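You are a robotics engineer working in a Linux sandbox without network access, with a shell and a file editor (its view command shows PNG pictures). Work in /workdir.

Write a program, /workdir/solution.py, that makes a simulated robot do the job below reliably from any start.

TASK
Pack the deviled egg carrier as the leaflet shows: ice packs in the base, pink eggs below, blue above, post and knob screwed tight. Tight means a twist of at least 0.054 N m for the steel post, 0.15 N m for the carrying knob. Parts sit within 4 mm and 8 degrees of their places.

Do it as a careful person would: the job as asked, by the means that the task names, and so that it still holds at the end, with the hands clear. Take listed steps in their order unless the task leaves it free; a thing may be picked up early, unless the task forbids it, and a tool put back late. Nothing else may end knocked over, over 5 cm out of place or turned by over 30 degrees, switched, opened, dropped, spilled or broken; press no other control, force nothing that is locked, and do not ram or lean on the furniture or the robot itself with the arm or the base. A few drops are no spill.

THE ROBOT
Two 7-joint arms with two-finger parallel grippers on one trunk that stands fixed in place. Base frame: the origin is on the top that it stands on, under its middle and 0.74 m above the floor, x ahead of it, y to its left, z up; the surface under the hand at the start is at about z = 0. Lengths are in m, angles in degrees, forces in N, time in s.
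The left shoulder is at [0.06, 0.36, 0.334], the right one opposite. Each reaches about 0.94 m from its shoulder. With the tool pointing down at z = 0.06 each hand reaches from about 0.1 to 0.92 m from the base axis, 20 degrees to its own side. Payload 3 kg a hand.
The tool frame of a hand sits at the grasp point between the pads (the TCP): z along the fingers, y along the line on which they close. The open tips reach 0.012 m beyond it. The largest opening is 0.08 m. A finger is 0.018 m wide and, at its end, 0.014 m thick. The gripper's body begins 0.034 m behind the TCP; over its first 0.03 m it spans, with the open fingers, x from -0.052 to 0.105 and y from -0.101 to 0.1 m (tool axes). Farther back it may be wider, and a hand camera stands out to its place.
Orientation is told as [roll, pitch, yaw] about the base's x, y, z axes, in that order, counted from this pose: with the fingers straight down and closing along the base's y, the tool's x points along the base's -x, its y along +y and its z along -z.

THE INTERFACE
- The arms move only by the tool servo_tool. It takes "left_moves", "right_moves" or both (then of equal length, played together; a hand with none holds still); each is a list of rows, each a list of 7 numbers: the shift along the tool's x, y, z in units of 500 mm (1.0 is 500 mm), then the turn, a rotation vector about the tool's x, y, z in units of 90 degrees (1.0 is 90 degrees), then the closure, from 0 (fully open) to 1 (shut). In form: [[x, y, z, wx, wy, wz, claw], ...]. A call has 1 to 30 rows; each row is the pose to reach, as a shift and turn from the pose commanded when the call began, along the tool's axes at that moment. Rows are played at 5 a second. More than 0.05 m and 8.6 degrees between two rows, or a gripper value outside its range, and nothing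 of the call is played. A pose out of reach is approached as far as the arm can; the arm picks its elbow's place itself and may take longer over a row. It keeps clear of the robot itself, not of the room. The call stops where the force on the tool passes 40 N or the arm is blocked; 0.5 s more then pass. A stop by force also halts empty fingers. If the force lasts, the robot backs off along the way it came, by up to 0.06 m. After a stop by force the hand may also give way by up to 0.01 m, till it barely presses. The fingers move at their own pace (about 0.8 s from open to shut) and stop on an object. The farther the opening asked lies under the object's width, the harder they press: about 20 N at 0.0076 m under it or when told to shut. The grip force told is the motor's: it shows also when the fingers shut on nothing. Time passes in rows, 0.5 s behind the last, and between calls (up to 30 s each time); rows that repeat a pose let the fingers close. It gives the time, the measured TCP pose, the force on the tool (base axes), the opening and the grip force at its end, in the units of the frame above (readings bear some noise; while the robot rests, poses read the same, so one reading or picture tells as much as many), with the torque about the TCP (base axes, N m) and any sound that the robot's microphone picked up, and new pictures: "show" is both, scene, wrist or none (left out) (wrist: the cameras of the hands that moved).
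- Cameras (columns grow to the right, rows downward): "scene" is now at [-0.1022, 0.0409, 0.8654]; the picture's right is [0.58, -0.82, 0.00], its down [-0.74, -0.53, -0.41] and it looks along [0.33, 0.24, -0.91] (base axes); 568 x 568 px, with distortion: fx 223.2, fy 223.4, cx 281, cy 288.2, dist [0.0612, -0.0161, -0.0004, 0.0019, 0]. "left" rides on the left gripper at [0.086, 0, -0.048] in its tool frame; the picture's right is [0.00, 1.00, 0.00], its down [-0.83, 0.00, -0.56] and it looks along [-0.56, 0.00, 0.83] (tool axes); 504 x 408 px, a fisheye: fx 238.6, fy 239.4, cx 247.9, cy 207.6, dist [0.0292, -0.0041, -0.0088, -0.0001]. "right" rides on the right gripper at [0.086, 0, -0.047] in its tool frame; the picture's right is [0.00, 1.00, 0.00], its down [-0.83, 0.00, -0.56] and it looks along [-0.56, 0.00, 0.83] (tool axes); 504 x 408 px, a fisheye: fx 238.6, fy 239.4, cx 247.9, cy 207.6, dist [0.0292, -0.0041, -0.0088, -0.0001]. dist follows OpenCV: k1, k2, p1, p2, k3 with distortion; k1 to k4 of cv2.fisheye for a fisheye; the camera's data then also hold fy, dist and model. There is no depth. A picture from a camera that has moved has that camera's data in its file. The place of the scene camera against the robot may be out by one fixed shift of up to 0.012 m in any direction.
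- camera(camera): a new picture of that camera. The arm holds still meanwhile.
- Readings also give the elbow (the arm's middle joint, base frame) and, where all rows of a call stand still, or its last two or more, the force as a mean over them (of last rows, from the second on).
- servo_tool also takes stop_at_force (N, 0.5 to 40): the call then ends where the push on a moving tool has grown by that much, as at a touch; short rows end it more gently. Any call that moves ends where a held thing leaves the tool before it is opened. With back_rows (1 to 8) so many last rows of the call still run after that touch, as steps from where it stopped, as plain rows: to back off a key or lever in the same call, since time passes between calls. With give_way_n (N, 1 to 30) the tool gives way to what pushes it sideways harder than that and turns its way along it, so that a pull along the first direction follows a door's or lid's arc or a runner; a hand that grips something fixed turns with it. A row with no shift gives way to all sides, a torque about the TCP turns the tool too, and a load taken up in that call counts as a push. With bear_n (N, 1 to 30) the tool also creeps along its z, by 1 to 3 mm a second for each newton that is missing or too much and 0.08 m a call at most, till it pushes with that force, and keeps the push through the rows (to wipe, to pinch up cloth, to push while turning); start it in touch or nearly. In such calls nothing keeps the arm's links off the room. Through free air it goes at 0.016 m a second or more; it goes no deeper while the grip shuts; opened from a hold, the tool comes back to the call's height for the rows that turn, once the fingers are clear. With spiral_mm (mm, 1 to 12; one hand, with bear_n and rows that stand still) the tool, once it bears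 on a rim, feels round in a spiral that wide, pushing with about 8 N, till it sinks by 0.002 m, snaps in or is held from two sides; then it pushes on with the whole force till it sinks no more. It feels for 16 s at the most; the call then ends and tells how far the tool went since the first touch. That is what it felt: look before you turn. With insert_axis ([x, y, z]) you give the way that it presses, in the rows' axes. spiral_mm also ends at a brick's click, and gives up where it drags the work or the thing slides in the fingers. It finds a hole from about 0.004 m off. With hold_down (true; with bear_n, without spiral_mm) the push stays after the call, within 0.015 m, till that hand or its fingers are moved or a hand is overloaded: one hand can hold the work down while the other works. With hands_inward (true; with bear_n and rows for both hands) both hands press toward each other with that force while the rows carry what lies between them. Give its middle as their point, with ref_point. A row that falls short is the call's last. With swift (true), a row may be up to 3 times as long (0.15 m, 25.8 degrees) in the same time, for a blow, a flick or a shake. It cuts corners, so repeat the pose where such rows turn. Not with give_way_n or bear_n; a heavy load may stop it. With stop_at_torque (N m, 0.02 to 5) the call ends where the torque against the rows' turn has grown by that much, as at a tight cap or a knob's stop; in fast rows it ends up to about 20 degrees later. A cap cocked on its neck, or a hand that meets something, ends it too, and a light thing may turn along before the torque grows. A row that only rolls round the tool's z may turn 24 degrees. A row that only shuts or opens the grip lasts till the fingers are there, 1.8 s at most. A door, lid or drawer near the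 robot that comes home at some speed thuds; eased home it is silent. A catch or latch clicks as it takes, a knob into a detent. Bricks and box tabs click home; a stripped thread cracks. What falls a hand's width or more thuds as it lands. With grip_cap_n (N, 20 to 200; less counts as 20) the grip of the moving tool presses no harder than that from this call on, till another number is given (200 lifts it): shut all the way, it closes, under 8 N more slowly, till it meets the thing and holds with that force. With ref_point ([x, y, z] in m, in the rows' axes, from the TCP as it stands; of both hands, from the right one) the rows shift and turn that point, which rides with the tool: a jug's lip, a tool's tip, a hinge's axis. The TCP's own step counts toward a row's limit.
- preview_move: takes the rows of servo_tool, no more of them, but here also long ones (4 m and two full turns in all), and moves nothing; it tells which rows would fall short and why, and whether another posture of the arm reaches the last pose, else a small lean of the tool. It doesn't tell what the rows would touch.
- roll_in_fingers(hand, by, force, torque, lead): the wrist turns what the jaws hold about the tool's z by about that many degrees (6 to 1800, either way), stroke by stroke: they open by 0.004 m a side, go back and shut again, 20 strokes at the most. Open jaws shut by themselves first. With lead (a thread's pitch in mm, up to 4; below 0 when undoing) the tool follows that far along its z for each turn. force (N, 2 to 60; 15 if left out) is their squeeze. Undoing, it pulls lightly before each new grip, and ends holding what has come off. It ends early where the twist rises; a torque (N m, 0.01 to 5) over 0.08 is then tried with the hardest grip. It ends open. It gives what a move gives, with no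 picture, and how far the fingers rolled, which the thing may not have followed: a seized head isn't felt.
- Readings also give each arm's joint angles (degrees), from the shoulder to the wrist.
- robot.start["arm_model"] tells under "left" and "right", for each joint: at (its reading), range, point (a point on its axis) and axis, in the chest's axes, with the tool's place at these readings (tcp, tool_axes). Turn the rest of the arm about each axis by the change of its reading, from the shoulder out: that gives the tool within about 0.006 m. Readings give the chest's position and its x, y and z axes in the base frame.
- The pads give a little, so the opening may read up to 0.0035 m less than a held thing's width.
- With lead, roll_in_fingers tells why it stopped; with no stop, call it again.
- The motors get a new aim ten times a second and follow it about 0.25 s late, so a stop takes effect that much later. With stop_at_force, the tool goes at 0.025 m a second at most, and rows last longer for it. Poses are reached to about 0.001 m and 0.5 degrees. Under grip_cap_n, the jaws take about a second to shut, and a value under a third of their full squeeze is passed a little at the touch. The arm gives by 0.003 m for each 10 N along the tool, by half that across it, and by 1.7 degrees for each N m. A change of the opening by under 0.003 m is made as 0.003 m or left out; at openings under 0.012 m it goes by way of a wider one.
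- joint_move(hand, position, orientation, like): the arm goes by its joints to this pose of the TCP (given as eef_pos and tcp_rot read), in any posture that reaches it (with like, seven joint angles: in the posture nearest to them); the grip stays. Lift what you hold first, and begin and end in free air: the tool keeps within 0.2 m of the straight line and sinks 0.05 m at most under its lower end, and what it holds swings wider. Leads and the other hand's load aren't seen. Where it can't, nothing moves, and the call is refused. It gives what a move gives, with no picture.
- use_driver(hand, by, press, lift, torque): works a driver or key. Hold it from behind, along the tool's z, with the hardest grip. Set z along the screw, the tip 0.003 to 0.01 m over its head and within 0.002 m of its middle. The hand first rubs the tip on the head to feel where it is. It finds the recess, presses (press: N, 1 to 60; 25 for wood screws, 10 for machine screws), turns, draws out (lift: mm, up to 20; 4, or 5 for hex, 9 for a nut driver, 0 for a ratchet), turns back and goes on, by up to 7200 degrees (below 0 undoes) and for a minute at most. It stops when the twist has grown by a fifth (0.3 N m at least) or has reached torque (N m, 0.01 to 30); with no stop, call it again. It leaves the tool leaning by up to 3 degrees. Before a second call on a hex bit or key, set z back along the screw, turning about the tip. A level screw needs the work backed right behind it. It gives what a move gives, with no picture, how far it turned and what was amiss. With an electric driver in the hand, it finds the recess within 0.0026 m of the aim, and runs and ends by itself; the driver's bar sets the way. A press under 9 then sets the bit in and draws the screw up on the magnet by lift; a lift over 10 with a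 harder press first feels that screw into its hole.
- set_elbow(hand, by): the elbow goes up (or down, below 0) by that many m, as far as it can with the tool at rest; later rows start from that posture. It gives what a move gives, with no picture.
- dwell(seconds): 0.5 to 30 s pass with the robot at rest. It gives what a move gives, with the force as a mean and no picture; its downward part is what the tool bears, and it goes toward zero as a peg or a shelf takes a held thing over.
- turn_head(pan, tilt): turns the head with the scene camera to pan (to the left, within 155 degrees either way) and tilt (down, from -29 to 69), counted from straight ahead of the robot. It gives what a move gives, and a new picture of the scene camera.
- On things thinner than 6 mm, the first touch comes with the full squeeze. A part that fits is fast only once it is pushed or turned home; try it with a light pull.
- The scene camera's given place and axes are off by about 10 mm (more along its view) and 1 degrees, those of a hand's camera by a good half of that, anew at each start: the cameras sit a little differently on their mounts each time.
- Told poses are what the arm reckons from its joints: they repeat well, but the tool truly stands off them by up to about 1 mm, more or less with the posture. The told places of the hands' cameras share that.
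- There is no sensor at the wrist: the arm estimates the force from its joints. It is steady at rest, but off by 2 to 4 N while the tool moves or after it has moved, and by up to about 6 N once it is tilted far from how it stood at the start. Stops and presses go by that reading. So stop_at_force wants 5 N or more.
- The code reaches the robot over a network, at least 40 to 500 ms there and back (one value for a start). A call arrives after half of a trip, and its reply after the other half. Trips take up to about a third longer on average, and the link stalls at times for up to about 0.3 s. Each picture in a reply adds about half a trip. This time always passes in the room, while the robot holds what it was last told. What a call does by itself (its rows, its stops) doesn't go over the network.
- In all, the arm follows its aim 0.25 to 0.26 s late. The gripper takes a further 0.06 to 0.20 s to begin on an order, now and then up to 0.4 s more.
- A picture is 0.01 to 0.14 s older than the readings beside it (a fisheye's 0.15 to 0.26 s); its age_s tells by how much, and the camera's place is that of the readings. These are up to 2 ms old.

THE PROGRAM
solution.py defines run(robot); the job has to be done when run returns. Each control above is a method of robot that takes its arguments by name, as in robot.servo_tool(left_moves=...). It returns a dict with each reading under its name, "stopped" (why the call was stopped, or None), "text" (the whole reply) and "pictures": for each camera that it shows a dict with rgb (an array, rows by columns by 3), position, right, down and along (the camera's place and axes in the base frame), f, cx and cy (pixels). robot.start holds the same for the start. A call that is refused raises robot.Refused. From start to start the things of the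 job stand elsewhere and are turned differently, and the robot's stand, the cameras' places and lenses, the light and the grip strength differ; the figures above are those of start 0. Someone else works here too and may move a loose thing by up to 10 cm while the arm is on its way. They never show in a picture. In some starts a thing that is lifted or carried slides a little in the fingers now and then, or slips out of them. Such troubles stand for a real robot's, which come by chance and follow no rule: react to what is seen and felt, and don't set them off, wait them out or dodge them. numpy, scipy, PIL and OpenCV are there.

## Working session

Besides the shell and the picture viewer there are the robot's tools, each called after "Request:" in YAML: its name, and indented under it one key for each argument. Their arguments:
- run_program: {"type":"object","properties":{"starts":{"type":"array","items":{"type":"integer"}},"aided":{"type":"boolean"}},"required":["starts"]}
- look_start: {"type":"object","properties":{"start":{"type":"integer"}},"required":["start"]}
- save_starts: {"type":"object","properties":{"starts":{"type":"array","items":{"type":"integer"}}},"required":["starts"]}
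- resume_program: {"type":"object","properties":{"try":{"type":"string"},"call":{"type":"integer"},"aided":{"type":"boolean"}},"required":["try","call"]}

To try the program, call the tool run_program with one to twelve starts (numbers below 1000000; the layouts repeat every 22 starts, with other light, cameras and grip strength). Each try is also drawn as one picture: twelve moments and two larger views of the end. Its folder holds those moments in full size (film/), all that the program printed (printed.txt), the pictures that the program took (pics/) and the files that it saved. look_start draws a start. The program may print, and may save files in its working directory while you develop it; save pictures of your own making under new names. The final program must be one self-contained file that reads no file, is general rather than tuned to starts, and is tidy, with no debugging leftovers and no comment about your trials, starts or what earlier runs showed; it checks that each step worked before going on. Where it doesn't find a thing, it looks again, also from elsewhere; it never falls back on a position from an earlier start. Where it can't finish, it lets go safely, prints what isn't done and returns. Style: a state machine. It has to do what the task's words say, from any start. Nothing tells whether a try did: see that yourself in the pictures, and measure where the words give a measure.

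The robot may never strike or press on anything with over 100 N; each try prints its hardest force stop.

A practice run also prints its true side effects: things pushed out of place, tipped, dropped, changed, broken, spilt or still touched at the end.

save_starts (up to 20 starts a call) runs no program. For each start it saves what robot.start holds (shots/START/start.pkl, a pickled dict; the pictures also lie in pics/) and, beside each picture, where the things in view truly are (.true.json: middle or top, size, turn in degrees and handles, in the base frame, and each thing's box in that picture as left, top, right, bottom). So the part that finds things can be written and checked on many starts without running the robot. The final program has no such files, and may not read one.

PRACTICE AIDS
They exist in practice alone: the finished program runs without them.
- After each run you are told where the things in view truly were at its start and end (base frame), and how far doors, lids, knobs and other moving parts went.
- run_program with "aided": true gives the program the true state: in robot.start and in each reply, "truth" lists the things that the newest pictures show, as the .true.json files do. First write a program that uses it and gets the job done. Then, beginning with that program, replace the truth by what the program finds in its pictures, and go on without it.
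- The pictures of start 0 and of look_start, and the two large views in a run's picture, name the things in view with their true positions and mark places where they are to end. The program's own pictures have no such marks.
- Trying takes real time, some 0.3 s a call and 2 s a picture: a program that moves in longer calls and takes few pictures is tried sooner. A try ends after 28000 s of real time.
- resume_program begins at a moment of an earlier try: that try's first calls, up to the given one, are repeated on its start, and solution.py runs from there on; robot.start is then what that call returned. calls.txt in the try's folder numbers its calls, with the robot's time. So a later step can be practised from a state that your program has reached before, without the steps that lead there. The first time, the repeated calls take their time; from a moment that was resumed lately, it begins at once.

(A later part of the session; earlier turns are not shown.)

```bash
cd /workdir && cat src/a_arm.py src/b_room.py
```

```text
"""Packs the deviled egg carrier: ice packs, lower tray, pink eggs, post, upper tray, blue eggs, cover, knob.

Lengths are in metres and angles in degrees unless a name says otherwise. Poses are 4 x 4 matrices in the base frame.
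"""
import heapq
import itertools
from dataclasses import dataclass
from functools import cached_property

import cv2
import numpy as np
from scipy.optimize import least_squares
from scipy.sparse.csgraph import dijkstra
from scipy.spatial.distance import cdist
from scipy.spatial.transform import Rotation

HANDS = ('left', 'right')
OTHER = {'left': 'right', 'right': 'left'}


# ---------------------------------------------------------------------------------------------------------------------
# Poses
# ---------------------------------------------------------------------------------------------------------------------

def spin(axis, radians):
    """Rotation matrices about one coordinate axis, for any array of angles."""
    cos, sin = np.cos(radians), np.sin(radians)
    a, b = (axis + 1) % 3, (axis + 2) % 3
    out = np.zeros(np.shape(radians) + (3, 3))
    out[..., axis, axis] = 1
    out[..., a, a] = out[..., b, b] = cos
    out[..., a, b], out[..., b, a] = -sin, sin
    return out


def pose(x=0., y=0., z=0., yaw=0., pitch=0., roll=0.):
    out = np.eye(4)
    out[:3, :3] = spin(2, np.radians(yaw)) @ spin(1, np.radians(pitch)) @ spin(0, np.radians(roll))
    out[:3, 3] = x, y, z
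    return out


SAME = np.eye(4)
HALF_TURN = pose(yaw=180)
DOWN = np.diag([-1., 1., -1., 1.])


def shifted(frame, by):
    out = frame.copy()
    out[..., :3, 3] += by
    return out


def carried(frame, points):
    return points @ np.swapaxes(frame[..., :3, :3], -1, -2) + frame[..., None, :3, 3]


def yaw_of(frame):
    return float(np.degrees(np.arctan2(frame[1, 0], frame[0, 0])))


def tilt_of(frame):
    return float(np.degrees(np.arccos(min(1., abs(frame[2, 2])))))


def wrapped(angle, period=360.):
    return (angle + period / 2) % period - period / 2


def apart(a, b):
    return float(np.hypot(*(a[:2, 3] - b[:2, 3])))


def turn_between(a, b):
    return float(np.degrees(Rotation.from_matrix(a[:3, :3].T @ b[:3, :3]).magnitude()))


def between(a, b, shares):
    """Poses on the straight way from a to b."""
    shares = np.asarray(shares, float)[:, None]
    turn = Rotation.from_matrix(a[:3, :3].T @ b[:3, :3]).as_rotvec()
    out = np.tile(np.eye(4), (len(shares), 1, 1))
    out[:, :3, :3] = a[:3, :3] @ Rotation.from_rotvec(shares * turn).as_matrix()
    out[:, :3, 3] = a[:3, 3] + shares * (b[:3, 3] - a[:3, 3])
    return out


# ---------------------------------------------------------------------------------------------------------------------
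# The arms: kinematics and shape
# ---------------------------------------------------------------------------------------------------------------------

SHOULDER = {'left': np.array([.06, .36, .334]), 'right': np.array([.06, -.36, .334])}
JOINT_SIGN = {'left': np.array([-1., 1, -1, 1, -1, 1, -1]), 'right': np.ones(7)}
JOINT_LOW = np.array([-164., -99, -164, 6, -164, -33, -209])
JOINT_HIGH = np.array([164., 99, 164, 174, 164, 179, 119])
JOINT_SPARE = np.array([10., 6, 10, 3, 5, 4, 14])
LINK = np.array([[0, 0, 0], [0, 0, 0], [0, 0, .316], [.0825, 0, 0], [-.0825, 0, .384], [0, 0, 0], [-.088, 0, 0]])
TOOL_LENGTH = .207


def link_frames(hand, joints):
    """Frames of the seven links and of the tool, for any array of postures."""
    angles = np.radians(np.asarray(joints, float) * JOINT_SIGN[hand])
    frames = np.zeros(angles.shape[:-1] + (8, 4, 4))
    frames[..., 3, 3] = 1
    axes, place = np.eye(3), SHOULDER[hand]
    for j in range(7):
        place = place + axes @ LINK[j]
        axes = axes @ spin(1 if j % 2 else 2, angles[..., j])
        frames[..., j, :3, :3], frames[..., j, :3, 3] = axes, place
    frames[..., 7, :3, :3], frames[..., 7, :3, 3] = axes, place + axes[..., 2] * TOOL_LENGTH
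    return frames


def tool_at(hand, joints):
    return link_frames(hand, joints)[..., 7, :, :]


def postures(hand, tool, last_joint=None):
    """All postures that reach a tool pose with room to the joint limits, in closed form over the last joint."""
    if last_joint is None:
        last_joint = np.arange(JOINT_LOW[6] + JOINT_SPARE[6], JOINT_HIGH[6] - JOINT_SPARE[6], 3.)
    a7 = np.radians(last_joint * JOINT_SIGN[hand][6])
    wrist_axes = tool[:3, :3] @ spin(2, -a7)
    reach = tool[:3, 3] - tool[:3, 2] * TOOL_LENGTH - wrist_axes @ LINK[6] - SHOULDER[hand]
    upper, fore = np.linalg.norm(LINK[2] + LINK[3]), np.linalg.norm(LINK[4])
    bend = np.arctan2(LINK[3, 0], LINK[2, 2]) + np.arctan2(LINK[3, 0], LINK[4, 2])
    found = []
    with np.errstate(invalid='ignore'):
        a4 = np.pi + bend - np.arccos((upper ** 2 + fore ** 2 - (reach ** 2).sum(1)) / (2 * upper * fore))
        in_fore = (LINK[2] + LINK[3]) @ spin(1, a4) + LINK[4]
        in_wrist = np.einsum('nji,nj->ni', wrist_axes, reach)
        side = np.sign(in_fore[:, 0])
        for flip in (1, -1):
            a6 = (np.arctan2(-in_wrist[:, 0], in_wrist[:, 2])
                  + flip * np.arccos(in_fore[:, 2] / np.hypot(in_wrist[:, 0], in_wrist[:, 2])))
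            turned = np.einsum('nij,nj->ni', spin(1, a6), in_wrist)
            a5 = np.arctan2(-turned[:, 1] * side, turned[:, 0] * side)
            axes = wrist_axes @ spin(1, -a6) @ spin(2, -a5) @ spin(1, -a4)
            for lean in (1, -1):
                a1 = np.arctan2(lean * axes[:, 1, 2], lean * axes[:, 0, 2])
                a2 = lean * np.arccos(np.clip(axes[:, 2, 2], -1, 1))
                a3 = np.arctan2(lean * axes[:, 2, 1], -lean * axes[:, 2, 0])
                found.append(np.stack([a1, a2, a3, a4, a5, a6, a7], 1))
        joints = np.degrees(np.vstack(found)) * JOINT_SIGN[hand]
        joints[:, 5] = (joints[:, 5] + 90) % 360 - 90
        return joints[((joints >= JOINT_LOW + JOINT_SPARE) & (joints <= JOINT_HIGH - JOINT_SPARE)).all(1)]


def strain(joints):
    """How awkward postures are: 0 for an upright, unwound arm that is far from its limits."""
    joints = np.asarray(joints)
    room = np.minimum(joints - JOINT_LOW, JOINT_HIGH - joints) / JOINT_SPARE
    return ((np.abs(joints[..., 2]) + np.abs(joints[..., 4])) / 100 + np.abs(joints[..., 6]) / 600
            + (np.clip(2.5 - room, 0, None) ** 2).sum(-1) / 4)


def balls(start, end, count, radius):
    return np.column_stack([np.linspace(start, end, count), np.full(count, radius)])


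LINK_BALLS = {
    0: balls((0, -.05, -.06), (0, -.05, -.06), 1, .06),
    1: np.vstack([balls((0, -.075, 0), (0, .075, 0), 3, .06), balls((0, 0, .07), (0, 0, .19), 3, .06)]),
    2: np.vstack([balls((0, 0, -.09), (0, 0, -.04), 2, .06), balls((.04, .04, -.025), (.0825, .07, 0), 2, .062)]),
    3: np.vstack([balls((0, 0, 0), (0, -.07, 0), 2, .062), balls((-.05, -.035, .035), (-.0825, 0, .11), 3, .06)]),
    4: np.vstack([balls((0, 0, -.22), (0, .04, -.17), 2, .056), balls((0, .075, -.13), (0, .09, -.06), 3, .036),
                  balls((0, .02, 0), (0, .082, 0), 2, .053)]),
    5: np.vstack([balls((-.04, 0, 0), (-.088, 0, .02), 2, .053), balls((-.088, 0, -.04), (-.088, 0, 0), 2, .05)]),
}
HAND_BALLS = np.vstack([
    balls((-.009, -.09, -.047), (-.009, .09, -.047), 13, .012), balls((.009, -.09, -.047), (.009, .09, -.047), 13, .012),
    balls((0, -.073, -.072), (0, .073, -.072), 7, .031), balls((0, -.073, -.098), (0, .073, -.098), 5, .031),
    balls((-.04, -.007, -.056), (-.04, .007, -.056), 2, .013), balls((-.035, 0, -.075), (.05, 0, -.09), 4, .02),
    balls((.085, 0, -.062), (.097, 0, -.068), 2, .017), balls((.075, 0, -.085), (.095, 0, -.085), 2, .018),
    balls((0, 0, -.135), (0, 0, -.135), 1, .046), balls((0, -.072, -.135), (0, .072, -.135), 5, .026)])
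TRUNK_BALLS = np.vstack([balls((0, 0, .1), (-.1, 0, .87), 16, .035), balls((-.1, 0, .88), (-.1, 0, .88), 1, .07)]
                        + [balls((.06, y, .06), (.06, y, .12), 2, .075) for y in (-.36, .36)]
                        + [balls((.06, y, .17), (.06, y, .26), 4, .06) for y in (-.36, .36)])


def finger_balls(opening):
    one = np.vstack([balls((-.003, .007, .005), (.003, .007, .005), 2, .0072),
                     balls((-.003, .007, -.005), (.003, .007, -.005), 2, .0072),
                     balls((0, .011, -.014), (0, .017, -.026), 2, .0105)]) + (0, opening / 2, 0, 0)
    return np.vstack([one, one * (1, -1, 1, 1)])


def placed_balls(frame, shape):
    centres = carried(frame, shape[..., :3])
    return np.concatenate([centres, np.broadcast_to(shape[..., 3:], centres.shape[:-1] + (1,))], -1)


def arm_balls(hand, frames, links=tuple(LINK_BALLS)):
    """Balls that fill an arm's links. The left arm is the mirror image of the right one."""
    mirror = (1, JOINT_SIGN[hand][0], 1, 1)
    return np.concatenate([placed_balls(frames[..., link, :, :], LINK_BALLS[link] * mirror) for link in links], -2)


def whole_arm(hand, joints):
    frames = link_frames(hand, joints)
    return np.vstack([arm_balls(hand, frames), placed_balls(frames[7], np.vstack([HAND_BALLS, finger_balls(.08)]))])


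def ball_gap(these, those):
    """For each set of moving balls, the least gap to one set of fixed balls."""
    gaps = (cdist(these[..., :3].reshape(-1, 3), those[:, :3]) - those[:, 3]).min(1).reshape(these.shape[:-1])
    return (gaps - these[..., 3]).min(-1)


# ---------------------------------------------------------------------------------------------------------------------
# Free room and ways through it
# ---------------------------------------------------------------------------------------------------------------------

FAR_ENOUGH = .04
ARM_MARGIN = .025
HAND_MARGIN = .003
WALL_MARGIN = .006
TRAVEL_MARGIN = .02
LOAD_TILT = 40.


def box(frame, half_x, half_y, top, corner=0., slope=0.):
    """An upright box that stands on the table, with rounded corners and a top that may rise along its x."""
    return [frame[0, 3], frame[1, 3], np.radians(yaw_of(frame)), half_x, half_y, corner, top, slope]


ROBOT_FEET = [box(pose(0, 0), .075, .045, .12, .02), box(pose(.02, .36), .115, .1, .022, .03),
              box(pose(.02, -.36), .115, .1, .022, .03)]


def plan_distance(points, boxes):
    """Signed distance in plan view between points and boxes, pair by pair, and each point's x along its box."""
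    dx, dy = points[..., 0] - boxes[..., 0], points[..., 1] - boxes[..., 1]
    cos, sin = np.cos(boxes[..., 2]), np.sin(boxes[..., 2])
    along = dx * cos + dy * sin
    qx = np.abs(along) - boxes[..., 3] + boxes[..., 5]
    qy = np.abs(dy * cos - dx * sin) - boxes[..., 4] + boxes[..., 5]
    return np.hypot(qx.clip(0), qy.clip(0)) + np.maximum(qx, qy).clip(None, 0) - boxes[..., 5], along


def box_gap(spheres, boxes):
    """For each set of balls, the least gap to any box, counted up to FAR_ENOUGH."""
    flat = spheres.reshape(-1, 4)
    gaps = np.full(len(flat), FAR_ENOUGH)
    tops = boxes[:, 6] + boxes[:, 7] * boxes[:, 3]
    low = np.flatnonzero(flat[:, 2] - flat[:, 3] < tops.max() + FAR_ENOUGH)
    reach = flat[low, 3:] + FAR_ENOUGH
    near = cdist(flat[low, :2], boxes[:, :2]) < np.hypot(boxes[:, 3], boxes[:, 4]) + reach
    ball, which = np.nonzero(near & (flat[low, 2:3] - reach < tops))
    points, boxes = flat[low[ball]], boxes[which]
    side, along = plan_distance(points, boxes)
    above = (points[:, 2] - boxes[:, 6] - boxes[:, 7] * along) / np.hypot(1, boxes[:, 7])
    distance = np.hypot(side.clip(0), above.clip(0)) + np.maximum(side, above).clip(None, 0)
    np.minimum.at(gaps, low[ball], distance - points[:, 3])
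    return gaps.reshape(spheres.shape[:-1]).min(-1)


def hand_shape(opening):
    return np.vstack([HAND_BALLS + (0, 0, 0, HAND_MARGIN), finger_balls(opening)])


class Space:
    """The room that one arm has between the table, the walls, things on the table and the rest of the robot."""

    def __init__(self, hand, walls, boxes, other_joints=None, opening=.08, load=None, load_up=None):
        self.hand, self.walls, self.load_up = hand, walls, load_up
        self.boxes = np.array(ROBOT_FEET + list(boxes))
        self.other = None if other_joints is None else whole_arm(OTHER[hand], other_joints) + (0, 0, 0, .03)
        self.tool_shape = np.vstack([hand_shape(opening)] + ([] if load is None else [load]))

    def room_gap(self, spheres):
        to_walls = (self.walls - WALL_MARGIN - spheres[..., :2]).min(-1)
        gap = np.minimum((np.minimum(to_walls, spheres[..., 2]) - spheres[..., 3]).min(-1), box_gap(spheres, self.boxes))
        return gap if self.other is None else np.minimum(gap, ball_gap(spheres, self.other))

    def tool_gap(self, tools, shapes=None):
        spheres = placed_balls(tools, self.tool_shape if shapes is None else shapes)
        return np.minimum(self.room_gap(spheres), ball_gap(spheres, TRUNK_BALLS))

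    def arm_gap(self, frames):
        links = self.room_gap(arm_balls(self.hand, frames, (1, 2, 3, 4, 5)) + (0, 0, 0, ARM_MARGIN))
        trunk = ball_gap(arm_balls(self.hand, frames, (2, 3, 4, 5)), TRUNK_BALLS)
        upper = arm_balls(self.hand, frames, (0, 1))[..., None, :, :]
        outer = np.concatenate([arm_balls(self.hand, frames, (4, 5)) + (0, 0, 0, ARM_MARGIN),
                                placed_balls(frames[..., 7, :, :], self.tool_shape[::2])], -2)[..., None, :]
        own = (np.linalg.norm(outer[..., :3] - upper[..., :3], axis=-1) - outer[..., 3] - upper[..., 3]).min((-1, -2))
        return np.minimum(links, np.minimum(trunk, own))

    def gap(self, joints):
        frames = link_frames(self.hand, joints)
        return np.minimum(self.tool_gap(frames[..., 7, :, :]), self.arm_gap(frames))

    def free_postures(self, tool, margin=0., count=40):
        """The least strained postures at a tool pose whose links keep clear, best first."""
        options = postures(self.hand, tool)
        options = options[np.argsort(strain(options))]
        options = options[::len(options) // count + 1]
        return options[self.arm_gap(link_frames(self.hand, options)) > margin] if len(options) else options

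    def route(self, start, goal, tries=120):
        """Postures that lead from start to goal through free room, or None."""
        ends = np.array([start, goal])
        end_gaps = self.gap(ends)
        end_tilt = self.load_tilt(ends).max()

        def passable(joints):
            eased = (end_gaps - .002 + .0006 * cdist(joints, ends, 'chebyshev')).min(1)
            return (self.gap(joints) > np.minimum(eased, TRAVEL_MARGIN)) & (self.load_tilt(joints) < end_tilt + LOAD_TILT)

        def open_line(a, b):
            line = np.linspace(a, b, int(np.abs(b - a) @ (1, 1, .7, .8, .4, .4, .2) / 2.5) + 3)
            return passable(line[2::5]).all() and passable(line).all()

        if open_line(start, goal):
            return [goal]
        escapes = [(0, 0, rise) for rise in (.04, .09, .15, .22, .32)] + [(-.05, 0, .04), (0, -.05, .02)]
        raised = [nearest_posture(self.hand, shifted(tool_at(self.hand, end), by), end) for end in ends for by in escapes]
        nodes = np.array([start, goal] + [joints for joints in raised if joints is not None])
        dice = np.random.default_rng(0)
        for spread in (0, 15, 35):
            if spread:
                pairs, share = dice.choice(nodes, (2, 150)), dice.random((150, 1))
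                extra = pairs[0] * share + pairs[1] * (1 - share) + dice.normal(0, spread, (150, 7))
                extra = extra.clip(JOINT_LOW + JOINT_SPARE, JOINT_HIGH - JOINT_SPARE)
                nodes = np.vstack([nodes, extra[passable(extra)][:30]])
            way = lazy_search(nodes, open_line, tries)
            if way is not None:
                return way
        return None

    def load_tilt(self, joints):
        if self.load_up is None:
            return np.zeros(len(joints))
        return np.degrees(np.arccos((tool_at(self.hand, joints)[:, 2, :3] @ self.load_up).clip(-1, 1)))


def nearest_posture(hand, tool, like, within=75.):
    """The posture at a tool pose that is most like a given one, or None if there is only a quite different one."""
    last = (like[6] + np.arange(-45, 45.1, 1.)).clip(JOINT_LOW[6] + JOINT_SPARE[6], JOINT_HIGH[6] - JOINT_SPARE[6])
    options = postures(hand, tool, last)
    options = options[np.abs(options - like).max(1, initial=0) < within]
    return options[np.argmin(((options - like) ** 2).sum(1))] if len(options) else None


def lazy_search(nodes, open_line, tries):
    """The quickest chain from node 0 to node 1, where a link is only tested once the best chain needs it."""
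    cost = cdist(nodes, nodes, 'chebyshev') + .2 * cdist(nodes, nodes) + 40
    cost[0, 1] = cost[1, 0] = 0
    tested = set()
    for _ in range(tries):
        before = dijkstra(cost, indices=1, return_predecessors=True)[1]
        if before[0] < 0:
            return None
        chain = [0]
        while chain[-1] != 1:
            chain.append(before[chain[-1]])
        for a, b in zip(chain, chain[1:]):
            if (a, b) not in tested and not open_line(nodes[a], nodes[b]):
                cost[a, b] = cost[b, a] = 0
                break
            tested.add((a, b))
        else:
            return list(nodes[chain[1:]])
    return None
```

```bash
cd /workdir && cat src/c_view.py src/d_parts.py src/e_find.py
```

```text
# ---------------------------------------------------------------------------------------------------------------------
# Pictures
# ---------------------------------------------------------------------------------------------------------------------

# Each material's range of tints, as log(red / green) and log(blue / green) counted from the table's wood.
TINTS = {'wood': ((.02, .06), (-.1, -.38)), 'white': ((-.27, .37), (-.24, .2)), 'teal': ((-.62, .35), (-2.5, .2)),
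         'navy': ((-.68, .95), (-1., 1.2)), 'blue': ((-.48, .48), (-.68, .68)), 'pink': ((.04, .47), (.3, .56)),
         'yolk': ((-.07, -.6), (0, -1.5)), 'red': ((.6, -.1), (2., .2)), 'green': ((-.7, -.4), (-1.8, -.5))}


class Camera:
    """What is learnt about one camera: how it truly sits on its mount, and how it renders the table's wood."""

    def __init__(self):
        self.fix = np.zeros(6)
        self.wood = None


class View:
    """One picture with its geometry. Pixels that show the robot itself or the lens's border are masked out."""

    def __init__(self, picture, camera, robot_balls):
        self.camera = camera
        self.rgb = np.asarray(picture['rgb'])
        self.told_place = np.array(picture['position'], float)
        axes = np.array([picture['right'], picture['down'], picture['along']], float).T
        self.told_axes = Rotation.from_matrix(axes).as_matrix()
        self.focal = np.array([picture['f'], picture['fy']])
        self.centre = np.array([picture['cx'], picture['cy']])
        self.dist = np.array(picture['dist'], float)
        self.fisheye = picture['model'] == 'fisheye'
        self.aim()
        self.clear = self.clear_pixels(robot_balls)
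        red, green, blue = cv2.split(np.log(cv2.GaussianBlur(self.rgb.astype(np.float32), (0, 0), .7) + 3))
        self.tint = np.dstack([red - green, blue - green, (red + green + blue) / 3])
        self.shares = None

    def likeness(self, look):
        """An image that is about 1 higher on surfaces of that look than beside them."""
        if look in ('pale', 'dark'):
            return self.tint[..., 2] * (3 if look == 'pale' else -2)
        if self.shares is None:
            tints = self.tint[..., :2] - self.camera.wood[:2].astype(np.float32)
            weights = []
            for start, end in np.float32(list(TINTS.values())):
                along = ((tints - start) @ (end - start) / ((end - start) ** 2).sum()).clip(0, 1)
                miss = ((tints - start - along[..., None] * (end - start)) ** 2).sum(-1)
                weights.append(1 / (miss + .003) ** 2)
            self.shares = dict(zip(TINTS, np.uint8(255 * (weights / np.sum(weights, 0)))))
        return sum(self.shares[name] / np.float32(255) for name in look.split())

    def aim(self, fix=None):
        fix = self.camera.fix if fix is None else fix
        self.place = self.told_place + self.told_axes @ fix[:3]
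        self.axes = self.told_axes @ Rotation.from_rotvec(fix[3:]).as_matrix()

    def project(self, points):
        seen, k = (points - self.place) @ self.axes, self.dist
        if self.fisheye:
            radius = np.hypot(seen[..., 0], seen[..., 1]) + 1e-12
            angle = np.arctan2(radius, seen[..., 2])
            bent = angle * np.polyval([*k[3::-1], 1], np.minimum(angle, 1.3) ** 2)
            return seen[..., :2] * (bent / radius)[..., None] * self.focal + self.centre
        flat = seen[..., :2] / np.maximum(seen[..., 2:], 1e-3)
        square = (flat ** 2).sum(-1, keepdims=True)
        bent = flat * np.polyval([k[4], k[1], k[0], 1], np.minimum(square, 3.5))
        return (bent + 2 * flat * (flat @ k[[3, 2]])[..., None] + square * k[[3, 2]]) * self.focal + self.centre

    def sight(self, pixels):
        """Directions of a hand camera's pixels, in the camera's own axes."""
        flat = (pixels - self.centre) / self.focal
        bent = np.linalg.norm(flat, axis=-1, keepdims=True) + 1e-12
        angle = bent
        for _ in range(6):
            angle = bent / np.polyval([*self.dist[3::-1], 1], angle ** 2)
        return np.concatenate([flat * np.sin(angle) / bent, np.cos(angle)], -1)

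    def clear_pixels(self, robot_balls):
        clear = np.full(self.rgb.shape[:2], 0 if self.fisheye else 1, np.uint8)
        if self.fisheye:
            cv2.circle(clear, tuple(int(v) for v in self.centre), int(1.08 * self.focal[0]), 1, -1)
            clear[int(self.centre[1] + .58 * self.focal[1]):] = 0
        clear[:2] = clear[-2:] = clear[:, :2] = clear[:, -2:] = 0
        turns = np.linspace(0, 2 * np.pi, 12, endpoint=False)
        for *middle, radius in robot_balls:
            way = np.array(middle) - self.place
            if way @ self.axes[:, 2] > radius / 2 and np.linalg.norm(way) > 1.5 * radius:
                across = np.linalg.svd(way[None])[2][1:]
                rim = middle + 1.1 * radius * np.column_stack([np.cos(turns), np.sin(turns)]) @ across
                cv2.fillPoly(clear, [self.project(rim).clip(-3000, 3000).round().astype(np.int32)], 0)
        return clear

    def sample(self, image, points, pixels=None):
        """An image's values where points are seen, and whether they are in clear view."""
        pixels = self.project(points) if pixels is None else pixels
        grid = pixels.reshape(len(pixels), -1, 2).clip(-9, 3000).astype(np.float32)
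        values = cv2.remap(image, grid, None, cv2.INTER_LINEAR).reshape(pixels.shape[:-1] + image.shape[2:])
        return values, cv2.remap(self.clear, grid, None, cv2.INTER_NEAREST).reshape(pixels.shape[:-1]) > 0


def table_grid(xs, ys, height=0.):
    return np.stack([*np.meshgrid(xs, ys, indexing='ij'), np.full((len(xs), len(ys)), height)], -1)


def learn_wood(views):
    """Notes for each camera the tint of the table, which is the reddest of the large surfaces that it sees."""
    grid = table_grid(np.arange(.05, .7, .01), np.arange(-.4, .9, .01))
    for camera in {view.camera for view in views}:
        samples = [view.sample(view.tint, grid) for view in views if view.camera is camera]
        tints = np.vstack([tint[seen] for tint, seen in samples] + [np.zeros((1, 3))])
        low, high = np.percentile(tints[:, 0], (65, 90))
        camera.wood = np.median(tints[(tints[:, 0] >= low) & (tints[:, 0] <= high)], 0)


def find_walls(views):
    """The x of the back wall and the y of the left wall: the lines at which the table's wood ends. None if unseen."""
    lines = np.arange(0, 1.1, .003), np.arange(-.6, 1.4, .003)
    support = [np.zeros(len(line)) for line in lines]
    for view in views:
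        tint, seen = view.sample(view.tint, table_grid(*lines))
        red = cv2.blur(tint[..., 0] - view.camera.wood[0], (3, 3))
        for axis in (0, 1):
            inner, outer = np.roll(red, 3, axis), np.roll(red, -3, axis)
            wood = seen & (np.abs(red) < .09)
            ends = np.roll(wood, 3, axis) & np.roll(wood, 8, axis) & np.roll(seen, -3, axis) & (inner - outer > .08)
            beyond = np.roll(wood, -12, axis)
            support[axis] += ((inner - outer).clip(0, .2) / .2 * ends - 2 * beyond).sum(1 - axis)
    support = [np.convolve(counts, np.ones(3) / 3, 'same') for counts in support]
    if min(counts.max() for counts in support) < 12:
        return None
    return np.array([line[np.argmax(counts)] for line, counts in zip(lines, support)])


def calibrate(views):
    """Finds how the hand cameras truly sit: so that the sight lines to details seen in two pictures meet."""
    cameras = list({view.camera: None for view in views})
    sift = cv2.SIFT_create(nfeatures=1200, contrastThreshold=.012, enable_precise_upscale=True)
    details = []
    for view in views:
        grey = cv2.normalize(view.tint[..., 2].clip(2.5, None), None, 0, 255, cv2.NORM_MINMAX, cv2.CV_8U)
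        points, codes = sift.detectAndCompute(grey, cv2.erode(view.clear, np.ones((7, 7))))
        details.append((view.sight(cv2.KeyPoint_convert(points)), codes, np.array([point.size for point in points])))
    pairs = []
    for a, b in itertools.combinations(range(len(views)), 2):
        for best, second in cv2.BFMatcher().knnMatch(details[a][1], details[b][1], k=2):
            if best.distance < .75 * second.distance and details[a][2][best.queryIdx] < 9:
                pairs.append((a, b, *details[a][0][best.queryIdx], *details[b][0][best.trainIdx]))
    pairs = np.array(pairs).reshape(-1, 8)

    def misses(fixes):
        for view in views:
            view.aim(fixes.reshape(-1, 6)[cameras.index(view.camera)])
        places, axes = np.array([view.place for view in views]), np.array([view.axes for view in views])
        a, b = pairs[:, :2].T.astype(int)
        first, second = np.einsum('nij,nj->ni', axes[a], pairs[:, 2:5]), np.einsum('nij,nj->ni', axes[b], pairs[:, 5:])
        span = places[b] - places[a]
        scale = np.sqrt((np.cross(first, span) ** 2 + np.cross(second, span) ** 2).sum(1) + 1e-12)
        return np.append((np.cross(first, second) * span).sum(1) / scale * views[0].focal[0], fixes * 10)

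    fixes = np.concatenate([camera.fix for camera in cameras])
    for tolerance in (4, 2, 1, .5, .3):
        fixes = least_squares(misses, fixes, loss='cauchy', f_scale=tolerance, x_scale=.01).x
    agreed = int((np.abs(misses(fixes)[:len(pairs)]) < .6).sum())
    for camera, fix in zip(cameras, fixes.reshape(-1, 6)):
        camera.fix = fix
    return agreed


# ---------------------------------------------------------------------------------------------------------------------
# The things on the table. Each has its origin in the middle of its underside, with x along its length.
# ---------------------------------------------------------------------------------------------------------------------

def slab(half_x, half_y, corner, *heights):
    """The corner points of a rounded rectangle, at each of some heights."""
    turns = np.radians([quarter + part for quarter in range(0, 360, 90) for part in np.linspace(.1, 89.9, 7)])
    ring = np.column_stack([np.cos(turns), np.sin(turns)])
    ring = ring * corner + np.sign(ring) * (half_x - corner, half_y - corner)
    return np.vstack([np.column_stack([ring, np.full(len(ring), height)]) for height in heights])


def drum(radius, *heights):
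    return slab(radius, radius, radius, *heights)


@dataclass(frozen=True, eq=False)
class Kind:
    name: str
    tiers: tuple     # what it fills, as boxes: half length, half width, top, corner radius
    outlines: tuple  # how it looks, as convex pieces: points, look, roughness
    mark: tuple      # how it shows from above: height, half length, half width, corner radius, band width, look
    turns: int = 2   # how often it is the same in a full turn; 0 if it is round


def egg_kind(colour, look):
    white = [drum(share, height) * (.027, .0205, 1) for share, height in ((.45, 0), (.75, .006), (.97, .013), (1, .017))]
    yolk = [drum(1, .018, .022) * (.0145, .0125, 1), drum(.008, .029)]
    return Kind(f'{colour} egg', ((.027, .0205, .018, .02), (.014, .013, .031, .013)),
                ((np.vstack(white), look, 0), (np.vstack(yolk), 'yolk wood', .0015)),
                (.021, .024, .024, .024, .011, colour))


BASE = Kind('base', ((.075, .067, .034, .005),),
            ((np.vstack([slab(.0737, .0659, .0055, 0), slab(.0747, .0666, .0055, .034)]), 'teal blue', 0),),
            (.017, .075, .067, .005, .03, 'teal blue'))
PACK = Kind('ice pack', ((.057, .015, .02, .004),),
            ((np.vstack([slab(.0528, .0108, .001, 0), slab(.0566, .0146, .0047, .004, .0185),
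                         slab(.0551, .0131, .003, .02)]), 'navy blue', 0),), (.012, .057, .016, .004, .02, 'navy'))
TRAY = Kind('tray', ((.071, .063, .009, .005), (.011, .011, .042, .011)),
            ((slab(.0706, .0626, .0047, 0, .004), 'white', 0), (drum(.0065, .0425), 'dark', 0)),
            (.003, .071, .063, .005, .03, 'white'))
PINK, BLUE = egg_kind('pink', 'pink'), egg_kind('blue', 'blue teal')
POST = Kind('post', ((.006, .006, .123, .006),), ((drum(.006, .008, .109), 'dark', 0),), (), 0)
COVER = Kind('cover', ((.079, .071, .093, .004), (.017, .017, .107, .017)),
             ((drum(.0168, .0925, .1075), 'teal blue', 0), (slab(.0777, .0698, .0046, 0, .092), 'white', .0008)),
             (.1, .018, .018, .018, .02, 'teal'))
KNOB = Kind('knob', ((.019, .019, .033, .019),),
            ((np.vstack([drum(.0183, .019, .03), drum(.0163, .033)]), 'teal blue', .0008),),
            (.025, .02, .02, .02, .02, 'teal'), 0)
BLOCK = Kind('block', ((.025, .025, .034, .001),), ((slab(.025, .025, .001, .034), 'pale', 0),),
             (.034, .025, .025, .001, .017, 'pale'), 4)
BOARD = Kind('board', ((.135, .075, .01, .012),), ((slab(.135, .075, .012, .01), 'pale', .001),),
             (.01, .135, .075, .012, .03, 'pale'))
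EGGS = (PINK, BLUE)


def boxes_of(kind, frame):
    """The boxes that a thing fills, grown by as much as its tilt needs."""
    lean = np.sin(np.radians(tilt_of(frame))) if frame[2, 2] > 0 else 1.
    return [box(shifted(frame, frame[:3, 2] * top / 2), half_x + lean * top / 2, half_y + lean * top / 2,
                frame[2, 3] + top * frame[2, 2].clip(0) + lean * half_y, corner)
            for half_x, half_y, top, corner in kind.tiers]


# ---------------------------------------------------------------------------------------------------------------------
# Finding things in pictures
# ---------------------------------------------------------------------------------------------------------------------

CELL = .003
BARE = .55
STAND_WIDTH = .42
STAND_SLOPE = 1.4
CLUTTER_HEIGHT = .08

# How far a pose may be off: metres along the thing's x, y, z and radians about them.
FLAT = np.array([.02, .02, .0005, 1e-4, 1e-4, .5])
FREE = np.array([.02, .02, .01, .3, .3, .5])


def outline(view, points, count=64):
    """Points spread round the outline of a convex piece as a view sees it, and the outward direction in the picture."""
    ways = points - view.place
    axes = np.linalg.svd(ways.mean(0)[None])[2]
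    seen = ways @ axes.T
    flat = seen[:, 1:] / np.abs(seen[:, :1]).clip(1e-3)
    ring = cv2.convexHull(np.float32(flat * 1000), returnPoints=False)[:, 0]
    corners = points[np.append(ring, ring[0])]
    unit = (corners - view.place) / np.linalg.norm(corners - view.place, axis=1, keepdims=True)
    run = np.append(0, np.cumsum(np.linalg.norm(np.diff(unit, axis=0), axis=1))) * view.focal[0]
    stops = np.linspace(0, run[-1], int(np.clip(run[-1] / 3, 10, count)), endpoint=False)
    behind, here, ahead = (np.column_stack([np.interp(stops + by, run[:-1], column, period=run[-1])
                                            for column in corners[:-1].T]) for by in (-1, 0, 1))
    along = view.project(ahead) - view.project(behind)
    outward = along[:, ::-1] * (1, -1) / np.linalg.norm(along, axis=1, keepdims=True).clip(1e-9)
    return here, outward * np.sign((outward * (view.project(here) - view.project(points.mean(0)))).sum())


def edges(view, image, points, outward, reach):
    """Across each outline point, the offset in pixels at which a look ends (NaN if nowhere), and if it is in view."""
    offsets = np.arange(-reach - 3, reach + 3.1, .5)
    pixels = view.project(points)[:, None] + offsets[:, None] * outward[:, None]
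    values, seen = view.sample(image, None, pixels)
    seen = seen[:, np.abs(offsets) < 3.1].all(1)
    drop = np.minimum(values[:, :-12], values[:, 3:-9]) - np.maximum(values[:, 9:-3], values[:, 12:])
    slope = values[:, 5:-7] - values[:, 7:-5]
    best = np.argmax((drop.clip(None, .8) + .5 * slope.clip(0, 1)) * np.exp(-.5 * (offsets[6:-6] / reach) ** 2), axis=1)
    rows = np.arange(len(points))
    colours = view.sample(view.rgb, None, pixels)[0].astype(float)
    change = np.linalg.norm(colours[:, 2:] - colours[:, :-2], axis=-1)
    window = best[:, None] + np.arange(1, 10)
    weights = change[rows[:, None], window] ** 3 + 1e-9
    found = (offsets[window + 1] * weights).sum(1) / weights.sum(1)
    return np.where(seen & (drop[rows, best] > .3), found, np.nan), seen


def nudged(frame, by):
    step = np.eye(4)
    step[:3, :3], step[:3, 3] = cv2.Rodrigues(by[3:])[0], by[:3]
    return frame @ step


def fit(pieces, guess, views, doubt, reaches=(8, 5, 3, 2), hidden=None):
    """Moves a guessed pose till its outlines lie on the edges in the pictures.

    Gives the pose, the share of the outline in view that agrees with it, and how many outline points were in view.
    """
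    images = {(view, look): view.likeness(look) for view in views for _, look, _ in pieces}
    by = np.zeros(6)
    for reach in reaches:
        marks, in_view = [], 0
        frame = nudged(guess, by)
        for view, (corners, look, roughness) in itertools.product(views, pieces):
            points, outward = outline(view, carried(frame, corners))
            offsets, seen = edges(view, images[view, look], points, outward, reach)
            if hidden is not None:
                seen &= ~hidden(view, points)
            used = seen & ~np.isnan(offsets)
            in_view += seen.sum()
            slack = np.hypot(1, roughness * view.focal[0] / np.linalg.norm(points.mean(0) - view.place))
            aims, outward = ((view.project(points) * outward).sum(1) + offsets) / slack, outward / slack
            marks.append((view, carried(np.linalg.inv(frame), points[used]), outward[used], aims[used]))

        def misses(trial):
            moved = nudged(guess, trial)
            return np.concatenate([(view.project(carried(moved, own)) * outward).sum(1) - aims
                                   for view, own, outward, aims in marks])

        miss = misses(by)
        slopes = np.column_stack([(misses(by + step) - miss) / 1e-5 for step in np.eye(6) * 1e-5])
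        step = np.zeros(6)
        for tolerance in np.geomspace(reach, reach / 4, 5):
            weighted = slopes.T / (1 + ((miss + slopes @ step) / tolerance) ** 2) ** 2 / 4
            step = -np.linalg.solve(weighted @ slopes + np.diag(doubt ** -2), weighted @ miss + by / doubt ** 2)
        by = by + step
    return nudged(guess, by), float((np.abs(misses(by)) < 1.2).sum() / max(in_view, 1)), int(in_view)


def views_of(views, frame, count=6):
    """The nearest views that have a place in clear sight."""
    point = frame[None, :3, 3] + (0, 0, .01)
    views = [view for view in views if view.sample(view.clear, point)[1][0]]
    return sorted(views, key=lambda view: np.linalg.norm(view.place - point))[:count]


def from_above(views, look, xs, ys, height):
    """How like a look each cell of a level plane is, as a mean over the views; and whether any view sees it."""
    grid = table_grid(xs, ys, height)
    total, weight = np.zeros((2, len(xs), len(ys)), np.float32)
    for view in views:
        values, seen = view.sample(view.likeness(look), grid)
        if look == 'pale':
            on_wood = seen * view.sample(view.likeness('wood yolk'), grid)[0]
            usual = cv2.blur(values * on_wood, (99, 99)) / (cv2.blur(on_wood, (99, 99)) + 1e-6)
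            values = ((values - usual) * on_wood).clip(-.5, 1.2)
        nearness = seen * ((view.place[2] - height) / ((grid - view.place) ** 2).sum(-1)) ** 2
        total += values * nearness
        weight += nearness
    return total / (weight + 1e-9), weight > 0


def candidates(kind, views, xs, ys, count, floor=0.):
    """The likeliest poses of a kind of thing that lies at some height, by how well its mark fits the views from above."""
    height, half_x, half_y, corner, band, look = kind.mark
    image, seen = from_above(views, look, xs, ys, floor + height)
    span = np.arange(-(size := int((np.hypot(half_x, half_y) + .02) / CELL)), size + 1) * CELL
    yaws = np.arange(0, 360 / kind.turns, 10 if half_x > .03 else 22.5) if kind.turns and corner < half_x else [0.]
    scores = []
    for yaw in yaws:
        rim = plan_distance(table_grid(span, span), np.array(box(pose(yaw=yaw), half_x, half_y, 0, corner)))[0]
        inside, around = (rim < 0) & (rim > -band), (rim > .003) & (rim < .016)
        scores.append(cv2.filter2D(image, -1, inside / inside.sum() - around / around.sum()))
    best, score = np.argmax(scores, 0), np.max(scores, 0) * seen
    found = []
    while len(found) < count and score.max() > .22:
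        i, j = np.unravel_index(np.argmax(score), score.shape)
        found.append((pose(xs[i], ys[j], floor, yaws[best[i, j]]), score[i, j]))
        cv2.circle(score, (int(j), int(i)), int(max(1.6 * half_y, .03) / CELL), 0, -1)
    return found


def pin_down(kind, guess, views):
    """A thing's pose from a rough place, with its turn still open; and how well the pictures agree."""
    views = views_of(views, guess)
    if not views:
        return guess, 0.
    round_mark = kind.mark[3] == kind.mark[1]
    yaws = [0] if kind.turns != 2 or kind in (PACK, BOARD) else np.arange(0, 180, 22.5) if round_mark else (0, 90)
    doubt = FREE if kind in EGGS else FLAT
    trials = [fit(kind.outlines, guess @ pose(yaw=yaw), views[:4], doubt, (7, 5, 3)) for yaw in yaws]
    return fit(kind.outlines, max(trials, key=lambda trial: trial[1])[0], views, doubt, (5, 3, 2, 2))[:2]


def find(kind, views, xs, ys, count, taken):
    """Up to count things of a kind that lie on the table outside the boxes that are taken, the surest first."""
    found = []
    for guess, score in candidates(kind, views, xs, ys, count + 8):
        others = np.array(taken + [each for _, frame in found for each in boxes_of(kind, frame)])
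        if plan_distance(guess[:3, 3], others)[0].min() > .004:
            frame, agreement = pin_down(kind, guess, views)
            if agreement > .45 and apart(frame, guess) < .015:
                found.append((agreement + score, frame))
    return [frame for _, frame in sorted(found, key=lambda each: -each[0])[:count]]


def find_stands(views, walls):
    """The leaflets' sloping stands along the back wall, as wedges."""
    xs, ys = np.arange(walls[0] - .25, walls[0] - .06, CELL), np.arange(-.9, walls[1] - .01, CELL)
    wood = from_above(views, 'wood', xs, ys, 0.)[0]
    covered = np.percentile(wood[xs > walls[0] - .185], 85, axis=0) < BARE
    covered = np.concatenate([[0], cv2.medianBlur(np.uint8(covered)[None], 9)[0], [0]])
    stands = []
    for first, last in np.flatnonzero(np.diff(covered)).reshape(-1, 2):
        if (last - first) * CELL > STAND_WIDTH / 2:
            bare = wood[xs < walls[0] - .13, max(first, last - int(STAND_WIDTH / CELL)):last] > BARE
            feet = xs[np.argmax(np.cumsum(bare - .3, 0), 0)]
            depth = walls[0] - (np.median(feet[feet > xs[0]]) if (feet > xs[0]).any() else xs[0])
            stands.append(box(pose(walls[0] - depth / 2, ys[last - 3] - STAND_WIDTH / 2), depth / 2,
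                              STAND_WIDTH / 2 + .008, STAND_SLOPE * depth / 2, slope=STAND_SLOPE))
    return stands


def find_clutter(views, walls, known):
    """Tiles that cover whatever else stands on the table or is not seen. By the back wall, that may be a stand."""
    xs, ys = np.arange(.09, walls[0] - .04, .01), np.arange(-.7, walls[1] - .03, .01)
    from_known = plan_distance(table_grid(xs, ys)[:, :, None], np.array(known))[0].min(-1)
    filled = (from_above(views, 'wood', xs, ys, 0.)[0] < BARE) & (from_known > .015)
    filled = cv2.morphologyEx(np.uint8(filled), cv2.MORPH_OPEN, np.ones((3, 3)))
    tiles = filled[:len(xs) // 3 * 3, :len(ys) // 3 * 3].reshape(len(xs) // 3, 3, -1, 3).sum((1, 3))
    tops = (STAND_SLOPE * (xs[:, None] - walls[0] + .23) * (from_known > .1)).clip(CLUTTER_HEIGHT)
    return [box(pose(xs[i], ys[j]), .022, .022, tops[i, j], .01) for i, j in np.argwhere(tiles > 1) * 3 + 1]
```

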